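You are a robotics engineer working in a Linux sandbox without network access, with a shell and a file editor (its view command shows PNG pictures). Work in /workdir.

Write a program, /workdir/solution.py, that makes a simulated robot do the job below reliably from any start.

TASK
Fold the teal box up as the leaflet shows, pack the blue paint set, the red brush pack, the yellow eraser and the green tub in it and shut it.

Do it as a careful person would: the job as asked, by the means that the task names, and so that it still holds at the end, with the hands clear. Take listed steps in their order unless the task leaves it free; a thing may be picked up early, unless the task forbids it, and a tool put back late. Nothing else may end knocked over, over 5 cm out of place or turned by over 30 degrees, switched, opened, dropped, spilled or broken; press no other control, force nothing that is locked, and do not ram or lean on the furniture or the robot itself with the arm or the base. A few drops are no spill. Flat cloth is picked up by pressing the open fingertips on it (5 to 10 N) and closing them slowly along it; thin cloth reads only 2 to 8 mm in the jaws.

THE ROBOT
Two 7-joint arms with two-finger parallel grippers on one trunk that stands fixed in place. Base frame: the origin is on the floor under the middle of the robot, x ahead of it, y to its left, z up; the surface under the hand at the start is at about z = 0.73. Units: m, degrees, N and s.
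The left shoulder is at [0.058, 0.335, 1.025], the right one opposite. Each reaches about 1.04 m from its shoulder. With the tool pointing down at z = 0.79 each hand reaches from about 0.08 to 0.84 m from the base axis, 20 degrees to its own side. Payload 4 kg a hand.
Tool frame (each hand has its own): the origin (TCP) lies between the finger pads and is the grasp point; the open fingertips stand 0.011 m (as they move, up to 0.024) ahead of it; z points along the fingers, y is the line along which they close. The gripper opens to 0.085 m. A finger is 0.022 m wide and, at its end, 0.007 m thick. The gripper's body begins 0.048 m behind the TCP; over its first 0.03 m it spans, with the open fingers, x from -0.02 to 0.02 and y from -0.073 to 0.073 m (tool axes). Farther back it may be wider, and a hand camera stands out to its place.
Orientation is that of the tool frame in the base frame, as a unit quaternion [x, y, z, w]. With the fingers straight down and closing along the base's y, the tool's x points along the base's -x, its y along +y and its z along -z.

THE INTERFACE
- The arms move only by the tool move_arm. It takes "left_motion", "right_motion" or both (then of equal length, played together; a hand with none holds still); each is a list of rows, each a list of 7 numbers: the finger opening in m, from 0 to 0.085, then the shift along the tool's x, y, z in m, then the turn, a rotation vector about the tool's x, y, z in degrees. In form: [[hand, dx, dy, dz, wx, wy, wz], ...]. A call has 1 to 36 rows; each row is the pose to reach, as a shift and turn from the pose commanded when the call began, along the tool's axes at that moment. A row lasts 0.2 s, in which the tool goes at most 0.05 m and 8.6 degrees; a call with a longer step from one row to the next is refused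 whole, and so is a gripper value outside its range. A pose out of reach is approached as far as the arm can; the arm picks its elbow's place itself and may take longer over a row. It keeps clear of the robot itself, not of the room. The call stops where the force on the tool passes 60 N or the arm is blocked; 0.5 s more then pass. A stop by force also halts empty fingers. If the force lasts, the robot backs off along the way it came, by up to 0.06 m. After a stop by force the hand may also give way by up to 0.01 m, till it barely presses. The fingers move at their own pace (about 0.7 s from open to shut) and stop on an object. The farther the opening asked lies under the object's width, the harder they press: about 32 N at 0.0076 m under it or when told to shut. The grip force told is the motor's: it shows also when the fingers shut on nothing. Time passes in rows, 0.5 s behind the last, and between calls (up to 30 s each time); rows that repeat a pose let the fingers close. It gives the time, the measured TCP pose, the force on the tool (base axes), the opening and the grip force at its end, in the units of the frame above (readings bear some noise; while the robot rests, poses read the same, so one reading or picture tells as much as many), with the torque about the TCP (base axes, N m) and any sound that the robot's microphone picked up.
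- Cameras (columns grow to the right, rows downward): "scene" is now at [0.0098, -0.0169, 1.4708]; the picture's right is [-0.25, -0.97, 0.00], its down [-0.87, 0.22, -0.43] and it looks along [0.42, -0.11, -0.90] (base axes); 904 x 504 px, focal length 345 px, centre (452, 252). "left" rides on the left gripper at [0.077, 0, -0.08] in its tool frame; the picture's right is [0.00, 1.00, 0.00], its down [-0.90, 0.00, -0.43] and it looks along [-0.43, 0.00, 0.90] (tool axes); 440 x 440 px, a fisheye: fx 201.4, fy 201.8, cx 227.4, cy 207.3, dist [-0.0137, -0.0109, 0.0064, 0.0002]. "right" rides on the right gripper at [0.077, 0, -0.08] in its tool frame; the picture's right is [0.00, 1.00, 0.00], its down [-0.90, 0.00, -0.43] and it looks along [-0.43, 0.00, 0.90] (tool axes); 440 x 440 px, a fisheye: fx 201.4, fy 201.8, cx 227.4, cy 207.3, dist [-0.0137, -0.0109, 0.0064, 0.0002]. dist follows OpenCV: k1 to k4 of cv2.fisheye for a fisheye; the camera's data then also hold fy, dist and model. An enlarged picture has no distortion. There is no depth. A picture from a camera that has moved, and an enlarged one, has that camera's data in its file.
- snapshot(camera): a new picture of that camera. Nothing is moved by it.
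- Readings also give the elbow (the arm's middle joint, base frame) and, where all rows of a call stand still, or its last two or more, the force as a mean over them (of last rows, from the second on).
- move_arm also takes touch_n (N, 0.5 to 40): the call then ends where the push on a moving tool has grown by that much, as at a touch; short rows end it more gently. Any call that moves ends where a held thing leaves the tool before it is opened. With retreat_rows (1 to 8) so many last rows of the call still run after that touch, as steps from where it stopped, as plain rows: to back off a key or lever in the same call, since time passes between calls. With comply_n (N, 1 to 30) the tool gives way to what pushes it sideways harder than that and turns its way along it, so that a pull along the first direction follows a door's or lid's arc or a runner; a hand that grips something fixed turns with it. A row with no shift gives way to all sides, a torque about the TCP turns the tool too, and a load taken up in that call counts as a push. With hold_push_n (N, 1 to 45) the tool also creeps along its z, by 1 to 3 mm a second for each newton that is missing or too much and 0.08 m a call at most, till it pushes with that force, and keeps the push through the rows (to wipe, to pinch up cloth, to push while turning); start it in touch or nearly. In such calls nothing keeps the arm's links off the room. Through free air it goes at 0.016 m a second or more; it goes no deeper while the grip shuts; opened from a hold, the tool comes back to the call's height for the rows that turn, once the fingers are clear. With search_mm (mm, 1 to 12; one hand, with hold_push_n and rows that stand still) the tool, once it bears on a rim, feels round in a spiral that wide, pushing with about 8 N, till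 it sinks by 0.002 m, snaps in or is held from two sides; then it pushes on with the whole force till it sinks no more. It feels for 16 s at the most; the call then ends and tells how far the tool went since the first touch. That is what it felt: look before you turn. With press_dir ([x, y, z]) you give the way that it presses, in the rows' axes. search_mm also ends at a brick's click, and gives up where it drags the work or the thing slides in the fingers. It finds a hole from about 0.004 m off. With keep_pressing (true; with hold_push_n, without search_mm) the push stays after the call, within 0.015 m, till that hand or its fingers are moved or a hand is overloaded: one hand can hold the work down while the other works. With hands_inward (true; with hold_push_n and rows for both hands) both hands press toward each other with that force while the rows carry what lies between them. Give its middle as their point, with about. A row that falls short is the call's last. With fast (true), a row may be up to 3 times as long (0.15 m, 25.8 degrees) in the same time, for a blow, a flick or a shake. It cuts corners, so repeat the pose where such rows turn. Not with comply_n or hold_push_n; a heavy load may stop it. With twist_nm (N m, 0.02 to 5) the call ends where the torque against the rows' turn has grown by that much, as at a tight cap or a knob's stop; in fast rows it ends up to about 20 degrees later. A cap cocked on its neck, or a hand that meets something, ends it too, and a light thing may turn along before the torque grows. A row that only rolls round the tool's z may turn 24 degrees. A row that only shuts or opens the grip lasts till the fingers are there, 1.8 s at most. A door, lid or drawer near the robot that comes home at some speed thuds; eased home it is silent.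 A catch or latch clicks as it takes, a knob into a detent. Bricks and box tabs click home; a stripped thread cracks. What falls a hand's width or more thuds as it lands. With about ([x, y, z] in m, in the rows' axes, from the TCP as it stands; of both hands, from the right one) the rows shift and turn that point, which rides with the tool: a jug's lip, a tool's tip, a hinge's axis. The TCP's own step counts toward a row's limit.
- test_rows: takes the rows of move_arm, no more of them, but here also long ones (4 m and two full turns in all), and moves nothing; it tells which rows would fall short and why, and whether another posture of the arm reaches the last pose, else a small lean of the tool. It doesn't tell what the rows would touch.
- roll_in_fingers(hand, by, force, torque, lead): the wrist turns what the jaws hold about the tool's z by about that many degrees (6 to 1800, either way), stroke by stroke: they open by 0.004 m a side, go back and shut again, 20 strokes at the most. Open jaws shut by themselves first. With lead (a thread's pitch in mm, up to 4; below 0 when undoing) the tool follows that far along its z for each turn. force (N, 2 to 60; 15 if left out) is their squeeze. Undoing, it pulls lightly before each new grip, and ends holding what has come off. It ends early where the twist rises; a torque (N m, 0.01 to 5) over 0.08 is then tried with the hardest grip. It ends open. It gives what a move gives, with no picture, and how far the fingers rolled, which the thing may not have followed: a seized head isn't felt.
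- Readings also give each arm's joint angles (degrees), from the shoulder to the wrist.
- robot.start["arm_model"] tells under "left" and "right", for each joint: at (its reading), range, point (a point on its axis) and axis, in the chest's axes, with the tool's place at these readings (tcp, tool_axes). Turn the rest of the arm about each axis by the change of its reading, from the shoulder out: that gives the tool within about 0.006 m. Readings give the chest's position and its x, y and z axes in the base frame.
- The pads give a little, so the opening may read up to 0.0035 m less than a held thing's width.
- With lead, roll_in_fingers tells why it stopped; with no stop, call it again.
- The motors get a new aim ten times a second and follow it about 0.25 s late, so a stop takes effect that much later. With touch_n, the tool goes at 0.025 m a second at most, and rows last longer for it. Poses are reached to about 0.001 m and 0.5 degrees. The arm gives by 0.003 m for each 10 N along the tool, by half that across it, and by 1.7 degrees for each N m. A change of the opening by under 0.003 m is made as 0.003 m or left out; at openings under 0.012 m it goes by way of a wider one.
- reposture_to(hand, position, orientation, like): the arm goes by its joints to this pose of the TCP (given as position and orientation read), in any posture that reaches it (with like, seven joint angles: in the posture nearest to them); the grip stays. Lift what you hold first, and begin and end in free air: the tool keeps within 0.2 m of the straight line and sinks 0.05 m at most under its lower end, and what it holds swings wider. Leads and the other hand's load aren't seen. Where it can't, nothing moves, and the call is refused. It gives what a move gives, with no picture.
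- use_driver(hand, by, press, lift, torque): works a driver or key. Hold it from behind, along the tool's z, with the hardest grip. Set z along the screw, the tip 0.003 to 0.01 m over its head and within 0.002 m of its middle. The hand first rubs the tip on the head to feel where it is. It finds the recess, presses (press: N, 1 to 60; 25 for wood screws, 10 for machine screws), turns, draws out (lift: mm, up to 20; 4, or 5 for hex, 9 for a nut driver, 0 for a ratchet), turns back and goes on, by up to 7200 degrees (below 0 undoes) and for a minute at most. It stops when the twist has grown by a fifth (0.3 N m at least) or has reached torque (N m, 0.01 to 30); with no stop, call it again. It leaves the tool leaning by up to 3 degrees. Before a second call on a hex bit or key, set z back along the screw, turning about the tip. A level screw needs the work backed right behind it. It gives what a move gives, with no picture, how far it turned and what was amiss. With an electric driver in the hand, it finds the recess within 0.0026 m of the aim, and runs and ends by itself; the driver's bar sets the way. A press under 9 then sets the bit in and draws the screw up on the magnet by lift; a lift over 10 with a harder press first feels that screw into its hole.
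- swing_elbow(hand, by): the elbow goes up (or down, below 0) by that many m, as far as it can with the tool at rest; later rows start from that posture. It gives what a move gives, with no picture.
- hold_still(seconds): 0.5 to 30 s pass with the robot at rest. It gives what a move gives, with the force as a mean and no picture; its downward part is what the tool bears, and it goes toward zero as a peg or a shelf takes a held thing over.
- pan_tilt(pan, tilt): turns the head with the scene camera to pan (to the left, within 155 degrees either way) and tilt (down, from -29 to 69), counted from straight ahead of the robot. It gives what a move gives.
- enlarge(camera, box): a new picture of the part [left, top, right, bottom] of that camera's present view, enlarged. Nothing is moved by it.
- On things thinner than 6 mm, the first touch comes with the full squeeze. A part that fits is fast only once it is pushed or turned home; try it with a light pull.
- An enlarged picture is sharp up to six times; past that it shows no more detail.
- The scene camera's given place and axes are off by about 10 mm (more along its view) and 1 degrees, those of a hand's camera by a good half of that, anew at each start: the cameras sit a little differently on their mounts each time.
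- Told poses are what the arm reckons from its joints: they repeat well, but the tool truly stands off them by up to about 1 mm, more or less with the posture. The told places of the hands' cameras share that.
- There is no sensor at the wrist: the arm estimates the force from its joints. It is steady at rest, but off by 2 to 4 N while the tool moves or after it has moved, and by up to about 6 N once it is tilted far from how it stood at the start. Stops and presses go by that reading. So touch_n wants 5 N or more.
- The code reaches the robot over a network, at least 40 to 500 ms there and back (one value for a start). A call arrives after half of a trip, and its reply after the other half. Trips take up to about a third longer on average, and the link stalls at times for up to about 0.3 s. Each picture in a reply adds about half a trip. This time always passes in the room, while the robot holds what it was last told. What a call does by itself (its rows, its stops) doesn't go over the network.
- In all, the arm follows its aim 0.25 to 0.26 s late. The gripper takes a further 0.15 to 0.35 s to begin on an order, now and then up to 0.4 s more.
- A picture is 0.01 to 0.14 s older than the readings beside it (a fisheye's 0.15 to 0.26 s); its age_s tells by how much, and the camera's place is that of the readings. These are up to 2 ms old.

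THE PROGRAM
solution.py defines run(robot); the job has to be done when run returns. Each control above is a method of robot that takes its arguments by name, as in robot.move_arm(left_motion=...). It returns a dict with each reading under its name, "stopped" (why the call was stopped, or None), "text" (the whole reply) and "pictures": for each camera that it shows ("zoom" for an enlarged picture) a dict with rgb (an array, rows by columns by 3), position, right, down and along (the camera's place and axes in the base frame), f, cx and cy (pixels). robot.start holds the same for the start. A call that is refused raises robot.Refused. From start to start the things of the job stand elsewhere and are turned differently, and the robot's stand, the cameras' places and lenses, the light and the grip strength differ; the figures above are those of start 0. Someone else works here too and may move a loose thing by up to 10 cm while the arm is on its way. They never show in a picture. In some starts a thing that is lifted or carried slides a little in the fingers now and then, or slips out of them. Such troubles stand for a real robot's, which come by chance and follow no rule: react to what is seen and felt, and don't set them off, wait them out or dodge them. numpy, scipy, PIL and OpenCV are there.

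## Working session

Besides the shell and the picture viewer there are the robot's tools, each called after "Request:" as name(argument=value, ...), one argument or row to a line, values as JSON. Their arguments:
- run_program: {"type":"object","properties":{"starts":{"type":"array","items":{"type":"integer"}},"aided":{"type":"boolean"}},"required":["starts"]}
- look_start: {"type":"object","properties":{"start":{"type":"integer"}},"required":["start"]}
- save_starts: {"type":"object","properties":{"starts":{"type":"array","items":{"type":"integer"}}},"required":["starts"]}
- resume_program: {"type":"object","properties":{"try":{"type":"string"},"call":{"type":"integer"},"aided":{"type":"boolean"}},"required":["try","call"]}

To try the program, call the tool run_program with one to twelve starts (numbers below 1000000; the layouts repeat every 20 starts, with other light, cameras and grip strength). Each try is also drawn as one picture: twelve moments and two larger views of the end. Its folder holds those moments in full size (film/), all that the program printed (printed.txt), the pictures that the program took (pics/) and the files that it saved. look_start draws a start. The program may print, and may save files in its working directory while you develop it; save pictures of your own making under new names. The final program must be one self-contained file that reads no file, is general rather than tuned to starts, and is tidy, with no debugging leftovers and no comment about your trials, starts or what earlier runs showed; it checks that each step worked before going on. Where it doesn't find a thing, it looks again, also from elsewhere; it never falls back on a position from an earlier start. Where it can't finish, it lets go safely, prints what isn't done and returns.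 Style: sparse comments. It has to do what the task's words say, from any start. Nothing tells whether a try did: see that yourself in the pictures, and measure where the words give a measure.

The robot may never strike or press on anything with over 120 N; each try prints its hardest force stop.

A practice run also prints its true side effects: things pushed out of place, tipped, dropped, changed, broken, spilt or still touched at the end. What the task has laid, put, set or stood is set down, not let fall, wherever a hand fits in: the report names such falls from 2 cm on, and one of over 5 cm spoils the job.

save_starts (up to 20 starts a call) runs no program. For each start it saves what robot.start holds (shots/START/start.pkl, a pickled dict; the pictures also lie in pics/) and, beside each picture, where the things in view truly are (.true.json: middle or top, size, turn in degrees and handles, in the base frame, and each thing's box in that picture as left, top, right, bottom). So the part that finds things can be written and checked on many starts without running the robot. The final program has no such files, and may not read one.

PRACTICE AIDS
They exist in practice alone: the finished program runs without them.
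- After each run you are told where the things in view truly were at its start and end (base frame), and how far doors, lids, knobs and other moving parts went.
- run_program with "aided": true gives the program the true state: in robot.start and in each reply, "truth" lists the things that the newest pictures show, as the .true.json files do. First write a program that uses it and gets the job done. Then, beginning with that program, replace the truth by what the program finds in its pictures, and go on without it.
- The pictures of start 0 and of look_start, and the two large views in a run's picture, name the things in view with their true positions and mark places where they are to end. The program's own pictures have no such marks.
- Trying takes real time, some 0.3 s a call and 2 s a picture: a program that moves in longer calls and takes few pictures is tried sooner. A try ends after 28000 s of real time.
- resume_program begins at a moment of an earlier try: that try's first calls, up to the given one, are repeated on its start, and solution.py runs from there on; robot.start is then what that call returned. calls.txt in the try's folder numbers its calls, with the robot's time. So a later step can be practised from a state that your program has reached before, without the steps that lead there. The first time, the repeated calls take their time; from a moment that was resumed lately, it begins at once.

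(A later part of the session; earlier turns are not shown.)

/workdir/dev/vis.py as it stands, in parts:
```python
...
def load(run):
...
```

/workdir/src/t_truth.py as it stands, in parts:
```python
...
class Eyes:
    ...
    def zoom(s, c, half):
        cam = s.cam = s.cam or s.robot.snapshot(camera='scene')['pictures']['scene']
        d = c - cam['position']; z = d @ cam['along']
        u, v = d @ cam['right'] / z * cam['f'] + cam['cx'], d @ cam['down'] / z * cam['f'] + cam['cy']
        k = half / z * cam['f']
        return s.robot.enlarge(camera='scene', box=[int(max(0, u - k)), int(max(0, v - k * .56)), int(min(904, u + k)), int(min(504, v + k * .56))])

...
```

```bash
cd /workdir && cut -c1-170 runs/045_start10/log.txt | head -70; python3 - <<'E'
import json,glob
T=json.load(open(glob.glob('/workdir/shots/10/pics/*scene*.true.json')[0]))
print(T.keys())
for t in T['things']: print({k:(v if not isinstance(v,list) else [round(x,3) if isinstance(x,float) else x for x in v]) for k,v in t.items() if k!='box'} if 'now' not in t else t['name'])
E
```

```text
== stage 0 survey (after call 0)
  1 survey:309 t1 L(112,490,285.6) w0.0 R(-86,46,286.1) w0.0
  2 survey:312 t14
  3 survey:312 t25
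  4 survey:313 t27
  5 find_blank:187 snapshot
  6 survey:315 t31 L(109,368,196.3) w0.0 R(1,0,24.4) w0.0
  7 survey:317 t34 R(-0,-1,1.7) e(-0,-1,17) w0.0 STOP stopped in row 11 (right hand): the force on the tool changed by as mu
  8 survey:320 t36 R(-1,0,201.7) w0.0
  9 survey:323 t38 R(-11,27,196.2) w0.0
 10 shot:189 snapshot
 11 survey:323 t40 R(-79,-129,195.6) w0.0
 12 shot:189 snapshot
 13 survey:323 t43 R(-80,-30,195.1) w0.0
 14 shot:189 snapshot
 15 survey:323 t46 R(-43,-47,195.4) w0.0
 16 shot:189 snapshot
 17 survey:323 t49 R(-125,-185,195.4) w0.0
 18 shot:189 snapshot
 19 survey:325 t52 L(44,221,175.3) w0.0 R(-249,-223,274.8) w0.0
 20 shot:189 snapshot
 21 survey:327 t56 L(109,581,276.1) w0.0
table 0.7291086479149832
 22 calibrate:192 snapshot
 23 calibrate:192 enlarge
== stage 1 place_blank (after call 23)
 24 place_blank:346 t63 L(-120,18,78.9) e(7,18,7) w30.0 R(128,1,72.4) w30.0
 25 find_box:195 enlarge
 26 take:333 t64 L(-121,18,33.8) e(6,18,7) w30.0 R(128,1,27.2) w30.0
 27 take:335 t66 L(-126,0,2.9) w30.0 R(126,1,2.0) w30.0
 28 take:336 t68 L(-117,0,9.2) e(-5,0,-2) F(-5,0,-0) w30.8 R(115,0,12.9) e(3,0,2) F(6,-2,-4) w30.8 box(-1,0 y0 t1)
 29 place_blank:350 t72 L(-168,36,11.4) w30.0 R(29,-70,12.0) w30.0 box(-56,-15 y-19 t0)
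 30 place_blank:352 t75 L(-182,44,27.6) w30.0 R(42,-78,28.3) w30.0 box(-56,-15 y-19 t0)
 31 place_blank:353 t76 L(-185,45,103.7) w30.0 R(45,-79,103.8) w30.0 box(-56,-15 y-19 t0)
 32 find_box:195 enlarge box(11,8 y9 t0)
 33 place_blank:346 t77 L(-127,0,73.6) w30.0 R(127,-0,73.5) w30.0
 34 find_box:195 enlarge
 35 take:333 t78 L(-127,0,27.9) w30.0 R(127,0,28.3) w30.0
 36 take:335 t80 L(-126,-0,2.7) w30.0 R(127,-1,3.2) w30.0
 37 take:336 t82 L(-117,-1,10.6) e(-4,-1,-1) F(-5,0,-1) w30.8 R(116,-1,13.4) e(4,-1,1) F(5,-0,-3) w30.8 box(-0,-1 y0 t1)
 38 place_blank:350 t86 L(-128,12,11.0) e(-5,-1,-1) F(-5,1,-0) w30.8 R(102,-27,13.6) e(3,-2,1) F(6,0,-2) w30.8 box(-13,-7 y-10 t1)
 39 place_blank:352 t88 L(-138,15,28.6) w30.0 R(113,-27,28.8) w30.0 box(-12,-6 y-10 t0)
 40 place_blank:353 t90 L(-140,15,103.5) w30.0 R(116,-27,103.9) w30.0 box(-12,-6 y-10 t0)
 41 find_box:195 enlarge
== stage 2 fold_sides (after call 41)
 42 take:333 t92 L(-127,-1,28.7) w30.0 R(127,-1,28.7) w30.0
 43 take:335 t93 L(-126,0,2.1) w30.0 R(127,0,3.2) w30.0
 44 take:336 t95 L(-116,-0,11.1) e(-4,-0,-1) F(-6,1,-1) w30.8 R(116,-0,12.0) e(4,-0,-0) w30.8
 45 buckle:363 t97 L(-117,-1,30.4) e(-8,-1,-2) F(-10,1,-1) w31.5 R(115,-1,32.1) e(7,-1,1) F(11,2,-3) w31.5 B-2
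 46 buckle:363 t98 L(-116,-2,30.1) e(-14,-2,-3) F(-16,1,-0) w32.3 R(113,-1,33.1) e(10,-1,3) F(16,-0,-3) w32.3 box(-1,-1 y0 t1) S- 6 S+ 8
 47 buckle:363 t99 L(-110,-3,31.6) e(-14,-2,-2) F(-17,2,1) w32.3 R(106,-1,35.1) e(11,-1,7) F(15,-2,5) w31.9 box(3,-2 y0 t4) S- 15 S+ 43 B1
 48 buckle:364 t104 L(-109,-2,32.2) e(-14,-2,-2) F(-17,1,1) w32.3 R(106,-1,35.7) e(10,-1,7) F(15,-0,6) w31.9 box(3,-2 y0 t4) S+ 45
 49 buckle:365 t105 L(-127,0,18.0) w30.0 R(128,0,17.6) w30.0 box(5,-1 y-1 t0) S+ 22 S- 1
 50 buckle:367 t108 L(-135,-0,112.5) w30.0 R(135,0,113.7) w30.0 box(5,-1 y-1 t0)
 51 find_box:195 enlarge box(5,-1 y-1 t0) S+ 22
 52 bend_side:374 t109 L(-127,35,82.1) w30.0
 53 hold:299 t111 R(18,-55,13.1) w50.2
 54 hold:302 t112 R(19,-55,5.4) e(1,0,7) F(-5,-0,12) w51.3
 55 hold:304 t113 R(19,-55,5.4) e(1,0,8) F(-5,-0,12) w51.3
 56 bend_side:376 t114 L(-127,35,32.8) w30.0 R(19,-55,5.4) e(1,0,8) F(-5,-0,12) w51.3
 57 bend_side:378 t116 L(-116,35,2.6) e(-4,0,-2) w30.4 R(19,-55,5.7) e(1,0,8) F(-4,-0,12) w50.9
 58 bend_side:379 t119 L(-86,35,33.9) w30.0 R(22,-55,5.4) e(3,0,8) F(-2,-1,12) w51.3 box(6,1 y-1 t0)
 59 bend_side:381 t122 L(-33,35,26.4) w30.0 R(22,-55,5.4) e(3,1,8) F(-2,-1,12) w51.3 box(6,1 y-1 t0)
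 60 bend_side:388 t132 R(21,-55,5.4) e(3,0,8) F(-2,-1,12) w51.3 box(6,1 y-1 t0)
 61 bend_side:389 t135 L(-86,35,82.7) w30.0 R(21,-54,5.4) e(3,1,8) F(-2,-1,13) w51.3 box(6,1 y-1 t0)
 62 park:292 t138 L(-1,169,109.6) w30.0 R(-1,-170,110.8) w50.2 box(5,1 y-1 t0)
 63 find_box:195 enlarge box(5,1 y-1 t0)
 64 bend_side:374 t140 R(127,-35,81.9) w30.0
 65 hold:299 t142 L(-16,55,13.0) e(2,0,-0) w50.2
 66 hold:302 t143 L(-18,55,6.5) e(0,0,8) F(-2,4,12) w50.9
dict_keys(['time_s', 'things'])
{'name': 'teal box', 'centre': [0.537, -0.136, 0.731], 'size': [0.163, 0.173, 0.003], 'yaw': -156.0, 'tilt': 0, 'foot_top_z': [0.73, 0.733]}
{'name': 'blue paint set', 'centre': [0.537, 0.237, 0.752], 'size': [0.112, 0.052, 0.021], 'yaw': 142.0, 'tilt': 0, 'foot_top_z': [0.742, 0.763]}
{'name': 'teal box inside', 'top': [0.538, -0.138, 0.733], 'size': [0.136, 0.136], 'yaw': -156.0}
{'name': 'red brush pack', 'centre': [0.483, 0.168, 0.751], 'size': [0.128, 0.026, 0.018], 'yaw': 142.0, 'tilt': 0, 'foot_top_z': [0.742, 0.76]}
{'name': 'yellow eraser', 'centre': [0.629, 0.289, 0.751], 'size': [0.044, 0.034, 0.018], 'yaw': 142.0, 'tilt': 0, 'foot_top_z': [0.742, 0.76]}
{'name': 'green tub', 'centre': [0.563, 0.34, 0.76], 'size': [0.036, 0.036, 0.037], 'yaw': 142.0, 'tilt': 0, 'foot_top_z': [0.742, 0.779]}
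{'name': 'starter goods board', 'centre': [0.544, 0.247, 0.736], 'size': [0.17, 0.28, 0.012], 'yaw': 142.0, 'tilt': 0, 'foot_top_z': [0.73, 0.742]}
teal box front wall
teal box right front ear
teal box wall top
teal box inner wall
teal box right side
teal box left front ear
teal box left side
teal box back wall
teal box right back ear
```

```bash
cd /workdir && cut -c1-170 runs/045_start1/log.txt | sed -n '131,175p'; ls runs/045_start1 runs/045_start1/pics | head -60; ls shots/10/pics; cat dev/lay.py | head -60
```

```text
125 find_box:195 enlarge box(-0,-2 y0 t0) EB+ 91 EB- 89 S+ 88 I26 S- 86 EF+ 88 EF- 88 F39
126 roll_front:446 t305 L(-0,186,69.2) w50.4 R(1,-25,8.0) e(1,-1,11) F(-1,-1,27) w53.7
127 roll_front:447 t308 L(-0,77,80.3) w50.8 R(1,-25,8.0) e(1,-1,11) F(-1,-1,27) w53.7 I41 T8 F88 EF+ 90
128 roll_front:449 t310 L(-0,89,69.2) e(-0,-1,2) w51.3 R(1,-25,8.0) e(1,-1,11) F(-1,-1,27) w53.7 EF- 90
129 roll_front:450 t313 L(1,79,55.3) e(1,-0,17) F(-3,8,24) w53.7 R(1,-25,8.0) e(1,-1,11) F(-1,-1,26) w53.7 T70 I29 F91 EF+ 98 EF- 96
130 roll_front:451 t316 L(1,78,54.8) e(1,-0,16) F(-3,8,24) w53.7 R(1,-25,8.0) e(1,-1,11) F(-1,-1,26) w53.7 T75 I25 S- 87
131 roll_front:452 t318 L(1,65,56.7) e(1,25,10) w49.9 I30 T60 EF- 93 EF+ 93 STOP stopped in row 5 (left hand): the held thing left the tool; the comman
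132 roll_front:452 t320 L(1,39,46.6) w49.9 I40 T69
133 roll_front:455 t322 L(0,54,14.8) e(0,-3,1) w49.5 I62 F89 T96 EF- 90 EF+ 90 S+ 90 S- 90
134 roll_front:455 t323 L(-0,69,13.7) e(-0,-4,1) F(2,-5,3) w49.9 box(-0,14 y0 t0) I64
135 roll_front:455 t325 L(-1,92,13.4) e(-1,-6,2) F(0,-6,3) w49.9 box(-0,37 y0 t0) EB+ 46 EB- 49
136 roll_front:456 t328 L(-1,92,13.3) e(-1,-5,2) F(0,-7,3) w49.9 box(-0,37 y0 t0)
137 roll_front:457 t332 L(1,51,108.4) e(1,-0,-2) w49.5 box(-0,37 y0 t0) I36 T55 EF+ 88 EF- 88 F52
138 park:292 t333 L(0,169,108.8) w49.5 box(-0,37 y0 t0)
139 find_box:195 enlarge box(-0,37 y0 t0) EB+ 46 EB- 49 I36 T55 S+ 89 S- 89 F52 EF- 88 EF+ 88
140 seat_front:462 t335 L(0,83,61.0) w0.0 I45 T72 F41
141 seat_front:464 t338 L(0,78,54.5) e(-0,-4,25) F(-7,7,37) w0.0 I58 T65 F45 EF- 108 EF+ 107
142 seat_front:465 t343 L(0,74,53.9) e(-0,-7,24) F(-7,3,35) w0.0 F48 EF- 137 EF+ 138
143 seat_front:466 t344 L(-0,82,109.8) w0.0 I36 T55 F44 EF- 88 EF+ 88 STOP stopped in row 3 (left hand): the held thing left the tool; the comman
144 seat_front:466 t345 L(-0,82,110.0) w0.0
145 park:292 t348 L(-0,170,110.1) w0.0 R(-1,-170,121.2) e(-1,-0,11) w49.9 EB+ 69 EB- 70
146 find_box:195 enlarge I36 T55 F44 EF- 88 EF+ 88 EB+ 69 EB- 70
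== stage 5 raise_back (after call 146)
147 hold:299 t351 L(0,27,13.7) w49.5 S- 86
148 hold:302 t352 L(1,28,7.2) e(1,0,8) F(-2,3,10) w50.8
149 hold:304 t353 L(2,28,6.9) e(2,-0,13) F(-3,6,18) w51.9
150 find_box:195 enlarge F44 EF+ 88 EF- 88 I36 T55 S+ 88 S- 86 EB+ 69 EB- 71
151 raise_back:496 t358 L(2,28,7.0) e(2,-0,13) F(-3,5,19) w51.9 R(-0,-338,29.5) w29.9
152 raise_back:498 t360 L(2,28,7.0) e(2,-0,13) F(-2,5,18) w51.9 R(1,-328,4.0) e(1,-5,1) F(0,-7,1) w31.2
153 raise_back:499 t365 L(2,28,7.0) e(2,-0,13) F(-2,6,18) w51.9 R(1,-240,172.4) e(1,-3,2) w30.8 P6 L54
154 raise_back:500 t368 L(2,28,7.0) e(2,-0,13) F(-3,6,18) w51.9
155 raise_back:501 t372 L(2,28,7.0) e(2,-0,13) F(-2,6,19) w51.9 R(0,-340,98.6) w29.9 P1
156 raise_back:503 t374 L(2,28,7.0) e(2,-0,13) F(-2,6,19) w51.9 R(1,-354,110.6) w70.0
157 find_box:195 enlarge F44 EF+ 88 EF- 88 I36 T55 S+ 88 S- 86 EB+ 69 EB- 71
158 raise_back:506 t376 L(2,28,7.0) e(2,-0,13) F(-2,5,18) w51.9 R(-0,-311,82.2) w70.0 L22
159 raise_back:507 t378 L(2,28,7.0) e(2,-0,13) F(-2,5,18) w51.9 R(-0,-305,77.7) w3.3 P8
160 raise_back:508 t384 L(2,26,7.7) e(2,-2,14) F(-2,3,16) w51.9 R(1,-5,217.3) e(1,-2,-1) F(6,-4,-4) w3.3 box(1,-2 y0 t0) P-11 S+ 81 S- 81 B91 L27
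161 raise_back:509 t387 L(2,26,7.5) e(2,-2,13) F(-3,4,17) w51.9 R(1,-4,217.2) e(1,-2,-1) F(6,-3,-4) w3.3 box(-0,-2 y0 t0)
162 raise_back:511 t390 L(2,26,7.1) e(2,-2,13) F(-2,3,16) w51.7 R(-0,-233,184.4) w2.9 box(1,-2 y0 t0) P-2 L18 EB+ 86
163 raise_back:512 t395 L(2,26,7.1) e(2,-2,13) F(-2,3,16) w51.7 R(1,-267,230.0) w85.1 box(1,-2 y0 t0) EB- 88
164 find_box:195 enlarge box(1,-2 y0 t0) F44 EF+ 88 EF- 88 I36 T55 S+ 81 S- 81 EB+ 86 EB- 88
== stage 6 fold_lid (after call 164)
165 bend_wing:517 t397 L(1,28,7.1) e(2,-2,13) F(-2,3,16) w51.7 R(-118,-203,142.3) w85.1
166 bend_wing:518 t399 L(1,28,7.1) e(2,-2,13) F(-2,3,16) w51.7 R(-112,-196,133.2) w3.3
167 bend_wing:519 t406 L(2,28,7.2) e(3,-2,13) F(-1,3,16) w51.7 R(-49,-186,142.0) e(-2,-2,-1) F(-6,-4,4) w5.3 W- 144 P-25 L14
runs/045_start1:
calls.txt
film
film.png
index.pkl
log.txt
pics
printed.txt
solution.py
stage0.pkl
stage1.pkl
stage2.pkl
stage3.pkl
stage4.pkl
stage5.pkl
stage6.pkl
stage7.pkl
stage8.pkl

runs/045_start1/pics:
000_left.json
000_left.png
000_right.json
000_right.png
000_scene.json
000_scene.png
007_scene.json
007_scene.png
013_right.json
013_right.png
016_right.json
016_right.png
018_right.json
018_right.png
021_right.json
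021_right.png
023_right.json
023_right.png
026_left.json
026_left.png
028_scene.json
028_scene.png
029_zoom.json
029_zoom.png
032_zoom.json
032_zoom.png
041_zoom.json
041_zoom.png
044_zoom.json
044_zoom.png
052_zoom.json
052_zoom.png
065_zoom.json
065_zoom.png
082_zoom.json
082_zoom.png
099_zoom.json
099_zoom.png
116_zoom.json
116_zoom.png
000_left.json
000_left.png
000_left.true.json
000_right.json
000_right.png
000_right.true.json
000_scene.json
000_scene.png
000_scene.true.json
import json,pickle,numpy as np,cv2,glob
tiles=[]
for s in range(20):
    st=pickle.load(open(f'shots/{s}/start.pkl','rb'))
    T={t['name']:t for t in json.load(open(glob.glob(f'shots/{s}/pics/*scene*.true.json')[0]))['things']}
    b=T['teal box']; g=T.get('starter goods board',{'centre':[0,0],'yaw':0})
    print(s,b['centre'][:2],(b['yaw']+360)%360-180,g['centre'][:2],g['yaw'],end=' | ' if s%2==0 else '\n')
    c=st['pictures']['scene']
    ys,xs=np.meshgrid(np.linspace(.6,-.75,360),np.linspace(.95,.1,227))
    P=np.dstack([xs,ys,np.full_like(xs,.73)])-c['position']
    z=P@c['along']
    im=cv2.remap(c['rgb'][...,::-1].copy(),(P@c['right']/z*c['f']+c['cx']).astype('f'),(P@c['down']/z*c['f']+c['cy']).astype('f'),cv2.INTER_LINEAR)
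    for x in (.3,.5,.7):
        for y in (-.4,-.2,0,.2,.4): cv2.circle(im,(int((.6-y)/1.35*360),int((.95-x)/.85*227)),1,(0,0,255),-1)
    cv2.putText(im,str(s),(4,16),0,.6,(0,0,255),2); tiles.append(im)
cv2.imwrite('tmp/a.png',np.vstack([np.hstack(tiles[i:i+4]) for i in range(0,20,4)]))
```

```bash
cd /workdir && python3 - <<'E'
import cv2,glob,numpy as np
ims=[]
for n in (0,9,10,13,16,18):
    im=cv2.imread(glob.glob(f'shots/{n}/pics/*scene.png')[0]); cv2.putText(im,str(n),(10,30),0,1,(0,0,255),2); ims.append(im)
cv2.imwrite('tmp/a.png',np.vstack([np.hstack(ims[i:i+2]) for i in (0,2,4)]))
E
```

```text
(no output)
```

View /workdir/tmp/a.png

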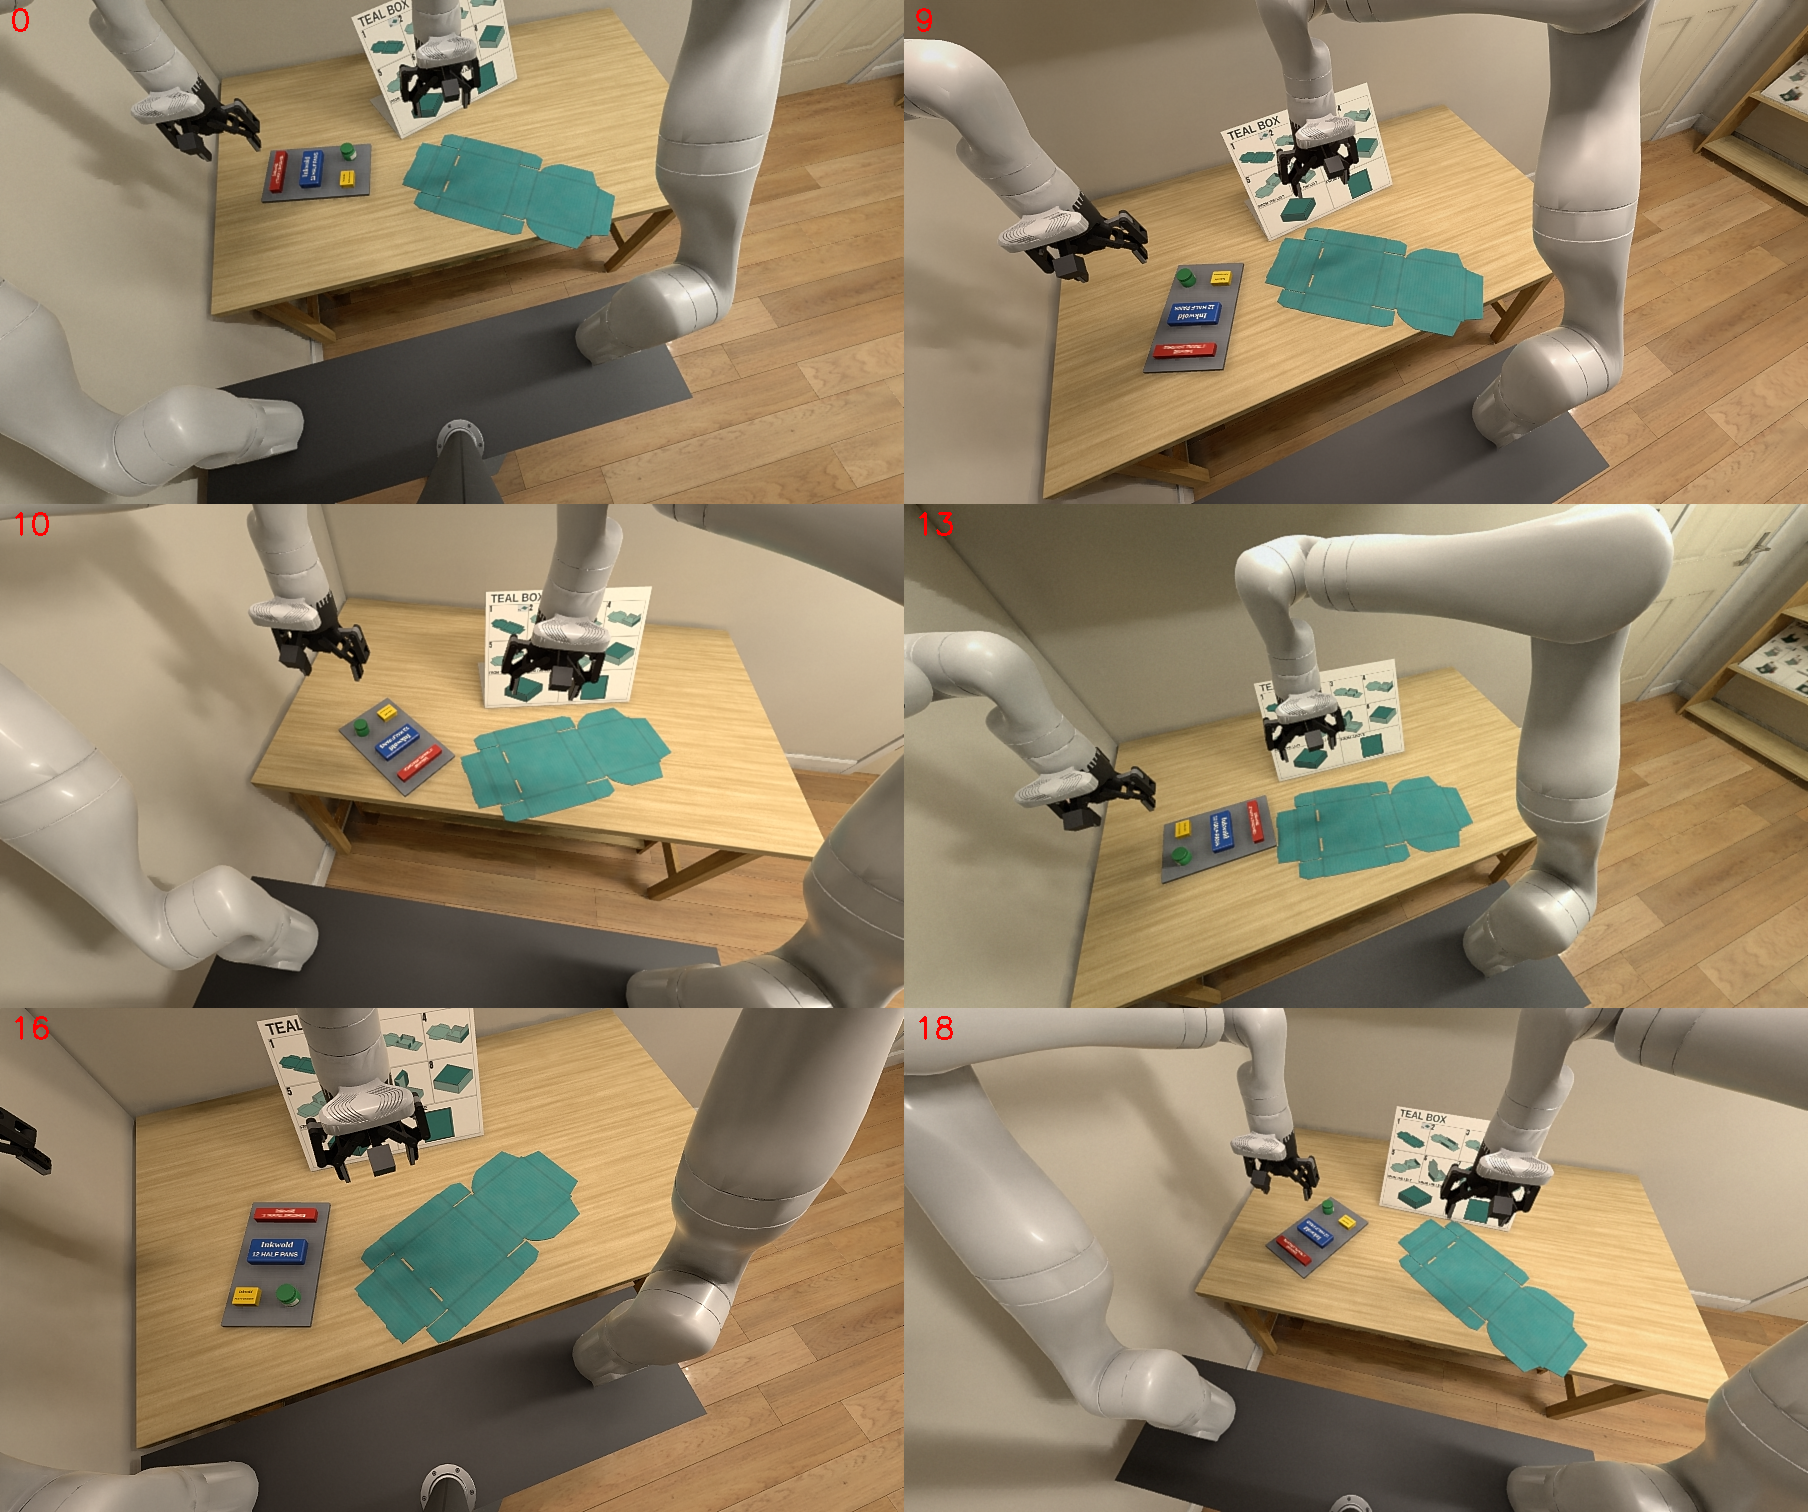

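```bash
cd /workdir && ls runs/045_start1/pics/*zoom.png | tr '\n' ' '; python3 - <<'E'
import cv2,glob,numpy as np
F=sorted(glob.glob('runs/045_start1/pics/*zoom.png'))
ims=[cv2.imread(F[i]) for i in (6,8,10,11)]
print(ims[0].shape)
h,w=ims[0].shape[:2]
ims=[cv2.resize(i[int(h*.1):int(h*.95),int(w*.08):int(w*.65)],None,fx=1.5,fy=1.5,interpolation=cv2.INTER_CUBIC) for i in ims]
H=min(i.shape[0] for i in ims);W=min(i.shape[1] for i in ims); ims=[i[:H,:W] for i in ims]
cv2.imwrite('tmp/a.png',np.vstack([np.hstack(ims[:2]),np.hstack(ims[2:])]))
E
```

```text
runs/045_start1/pics/029_zoom.png runs/045_start1/pics/032_zoom.png runs/045_start1/pics/041_zoom.png runs/045_start1/pics/044_zoom.png runs/045_start1/pics/052_zoom.png runs/045_start1/pics/065_zoom.png runs/045_start1/pics/082_zoom.png runs/045_start1/pics/099_zoom.png runs/045_start1/pics/116_zoom.png runs/045_start1/pics/133_zoom.png runs/045_start1/pics/138_zoom.png runs/045_start1/pics/142_zoom.png runs/045_start1/pics/154_zoom.png runs/045_start1/pics/169_zoom.png runs/045_start1/pics/177_zoom.png runs/045_start1/pics/182_zoom.png runs/045_start1/pics/190_zoom.png runs/045_start1/pics/198_zoom.png runs/045_start1/pics/207_zoom.png runs/045_start1/pics/216_zoom.png runs/045_start1/pics/227_zoom.png runs/045_start1/pics/228_zoom.png runs/045_start1/pics/238_zoom.png runs/045_start1/pics/239_zoom.png runs/045_start1/pics/248_zoom.png runs/045_start1/pics/249_zoom.png runs/045_start1/pics/259_zoom.png runs/045_start1/pics/260_zoom.png runs/045_start1/pics/270_zoom.png runs/045_start1/pics/286_zoom.png (504, 904, 3)
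```

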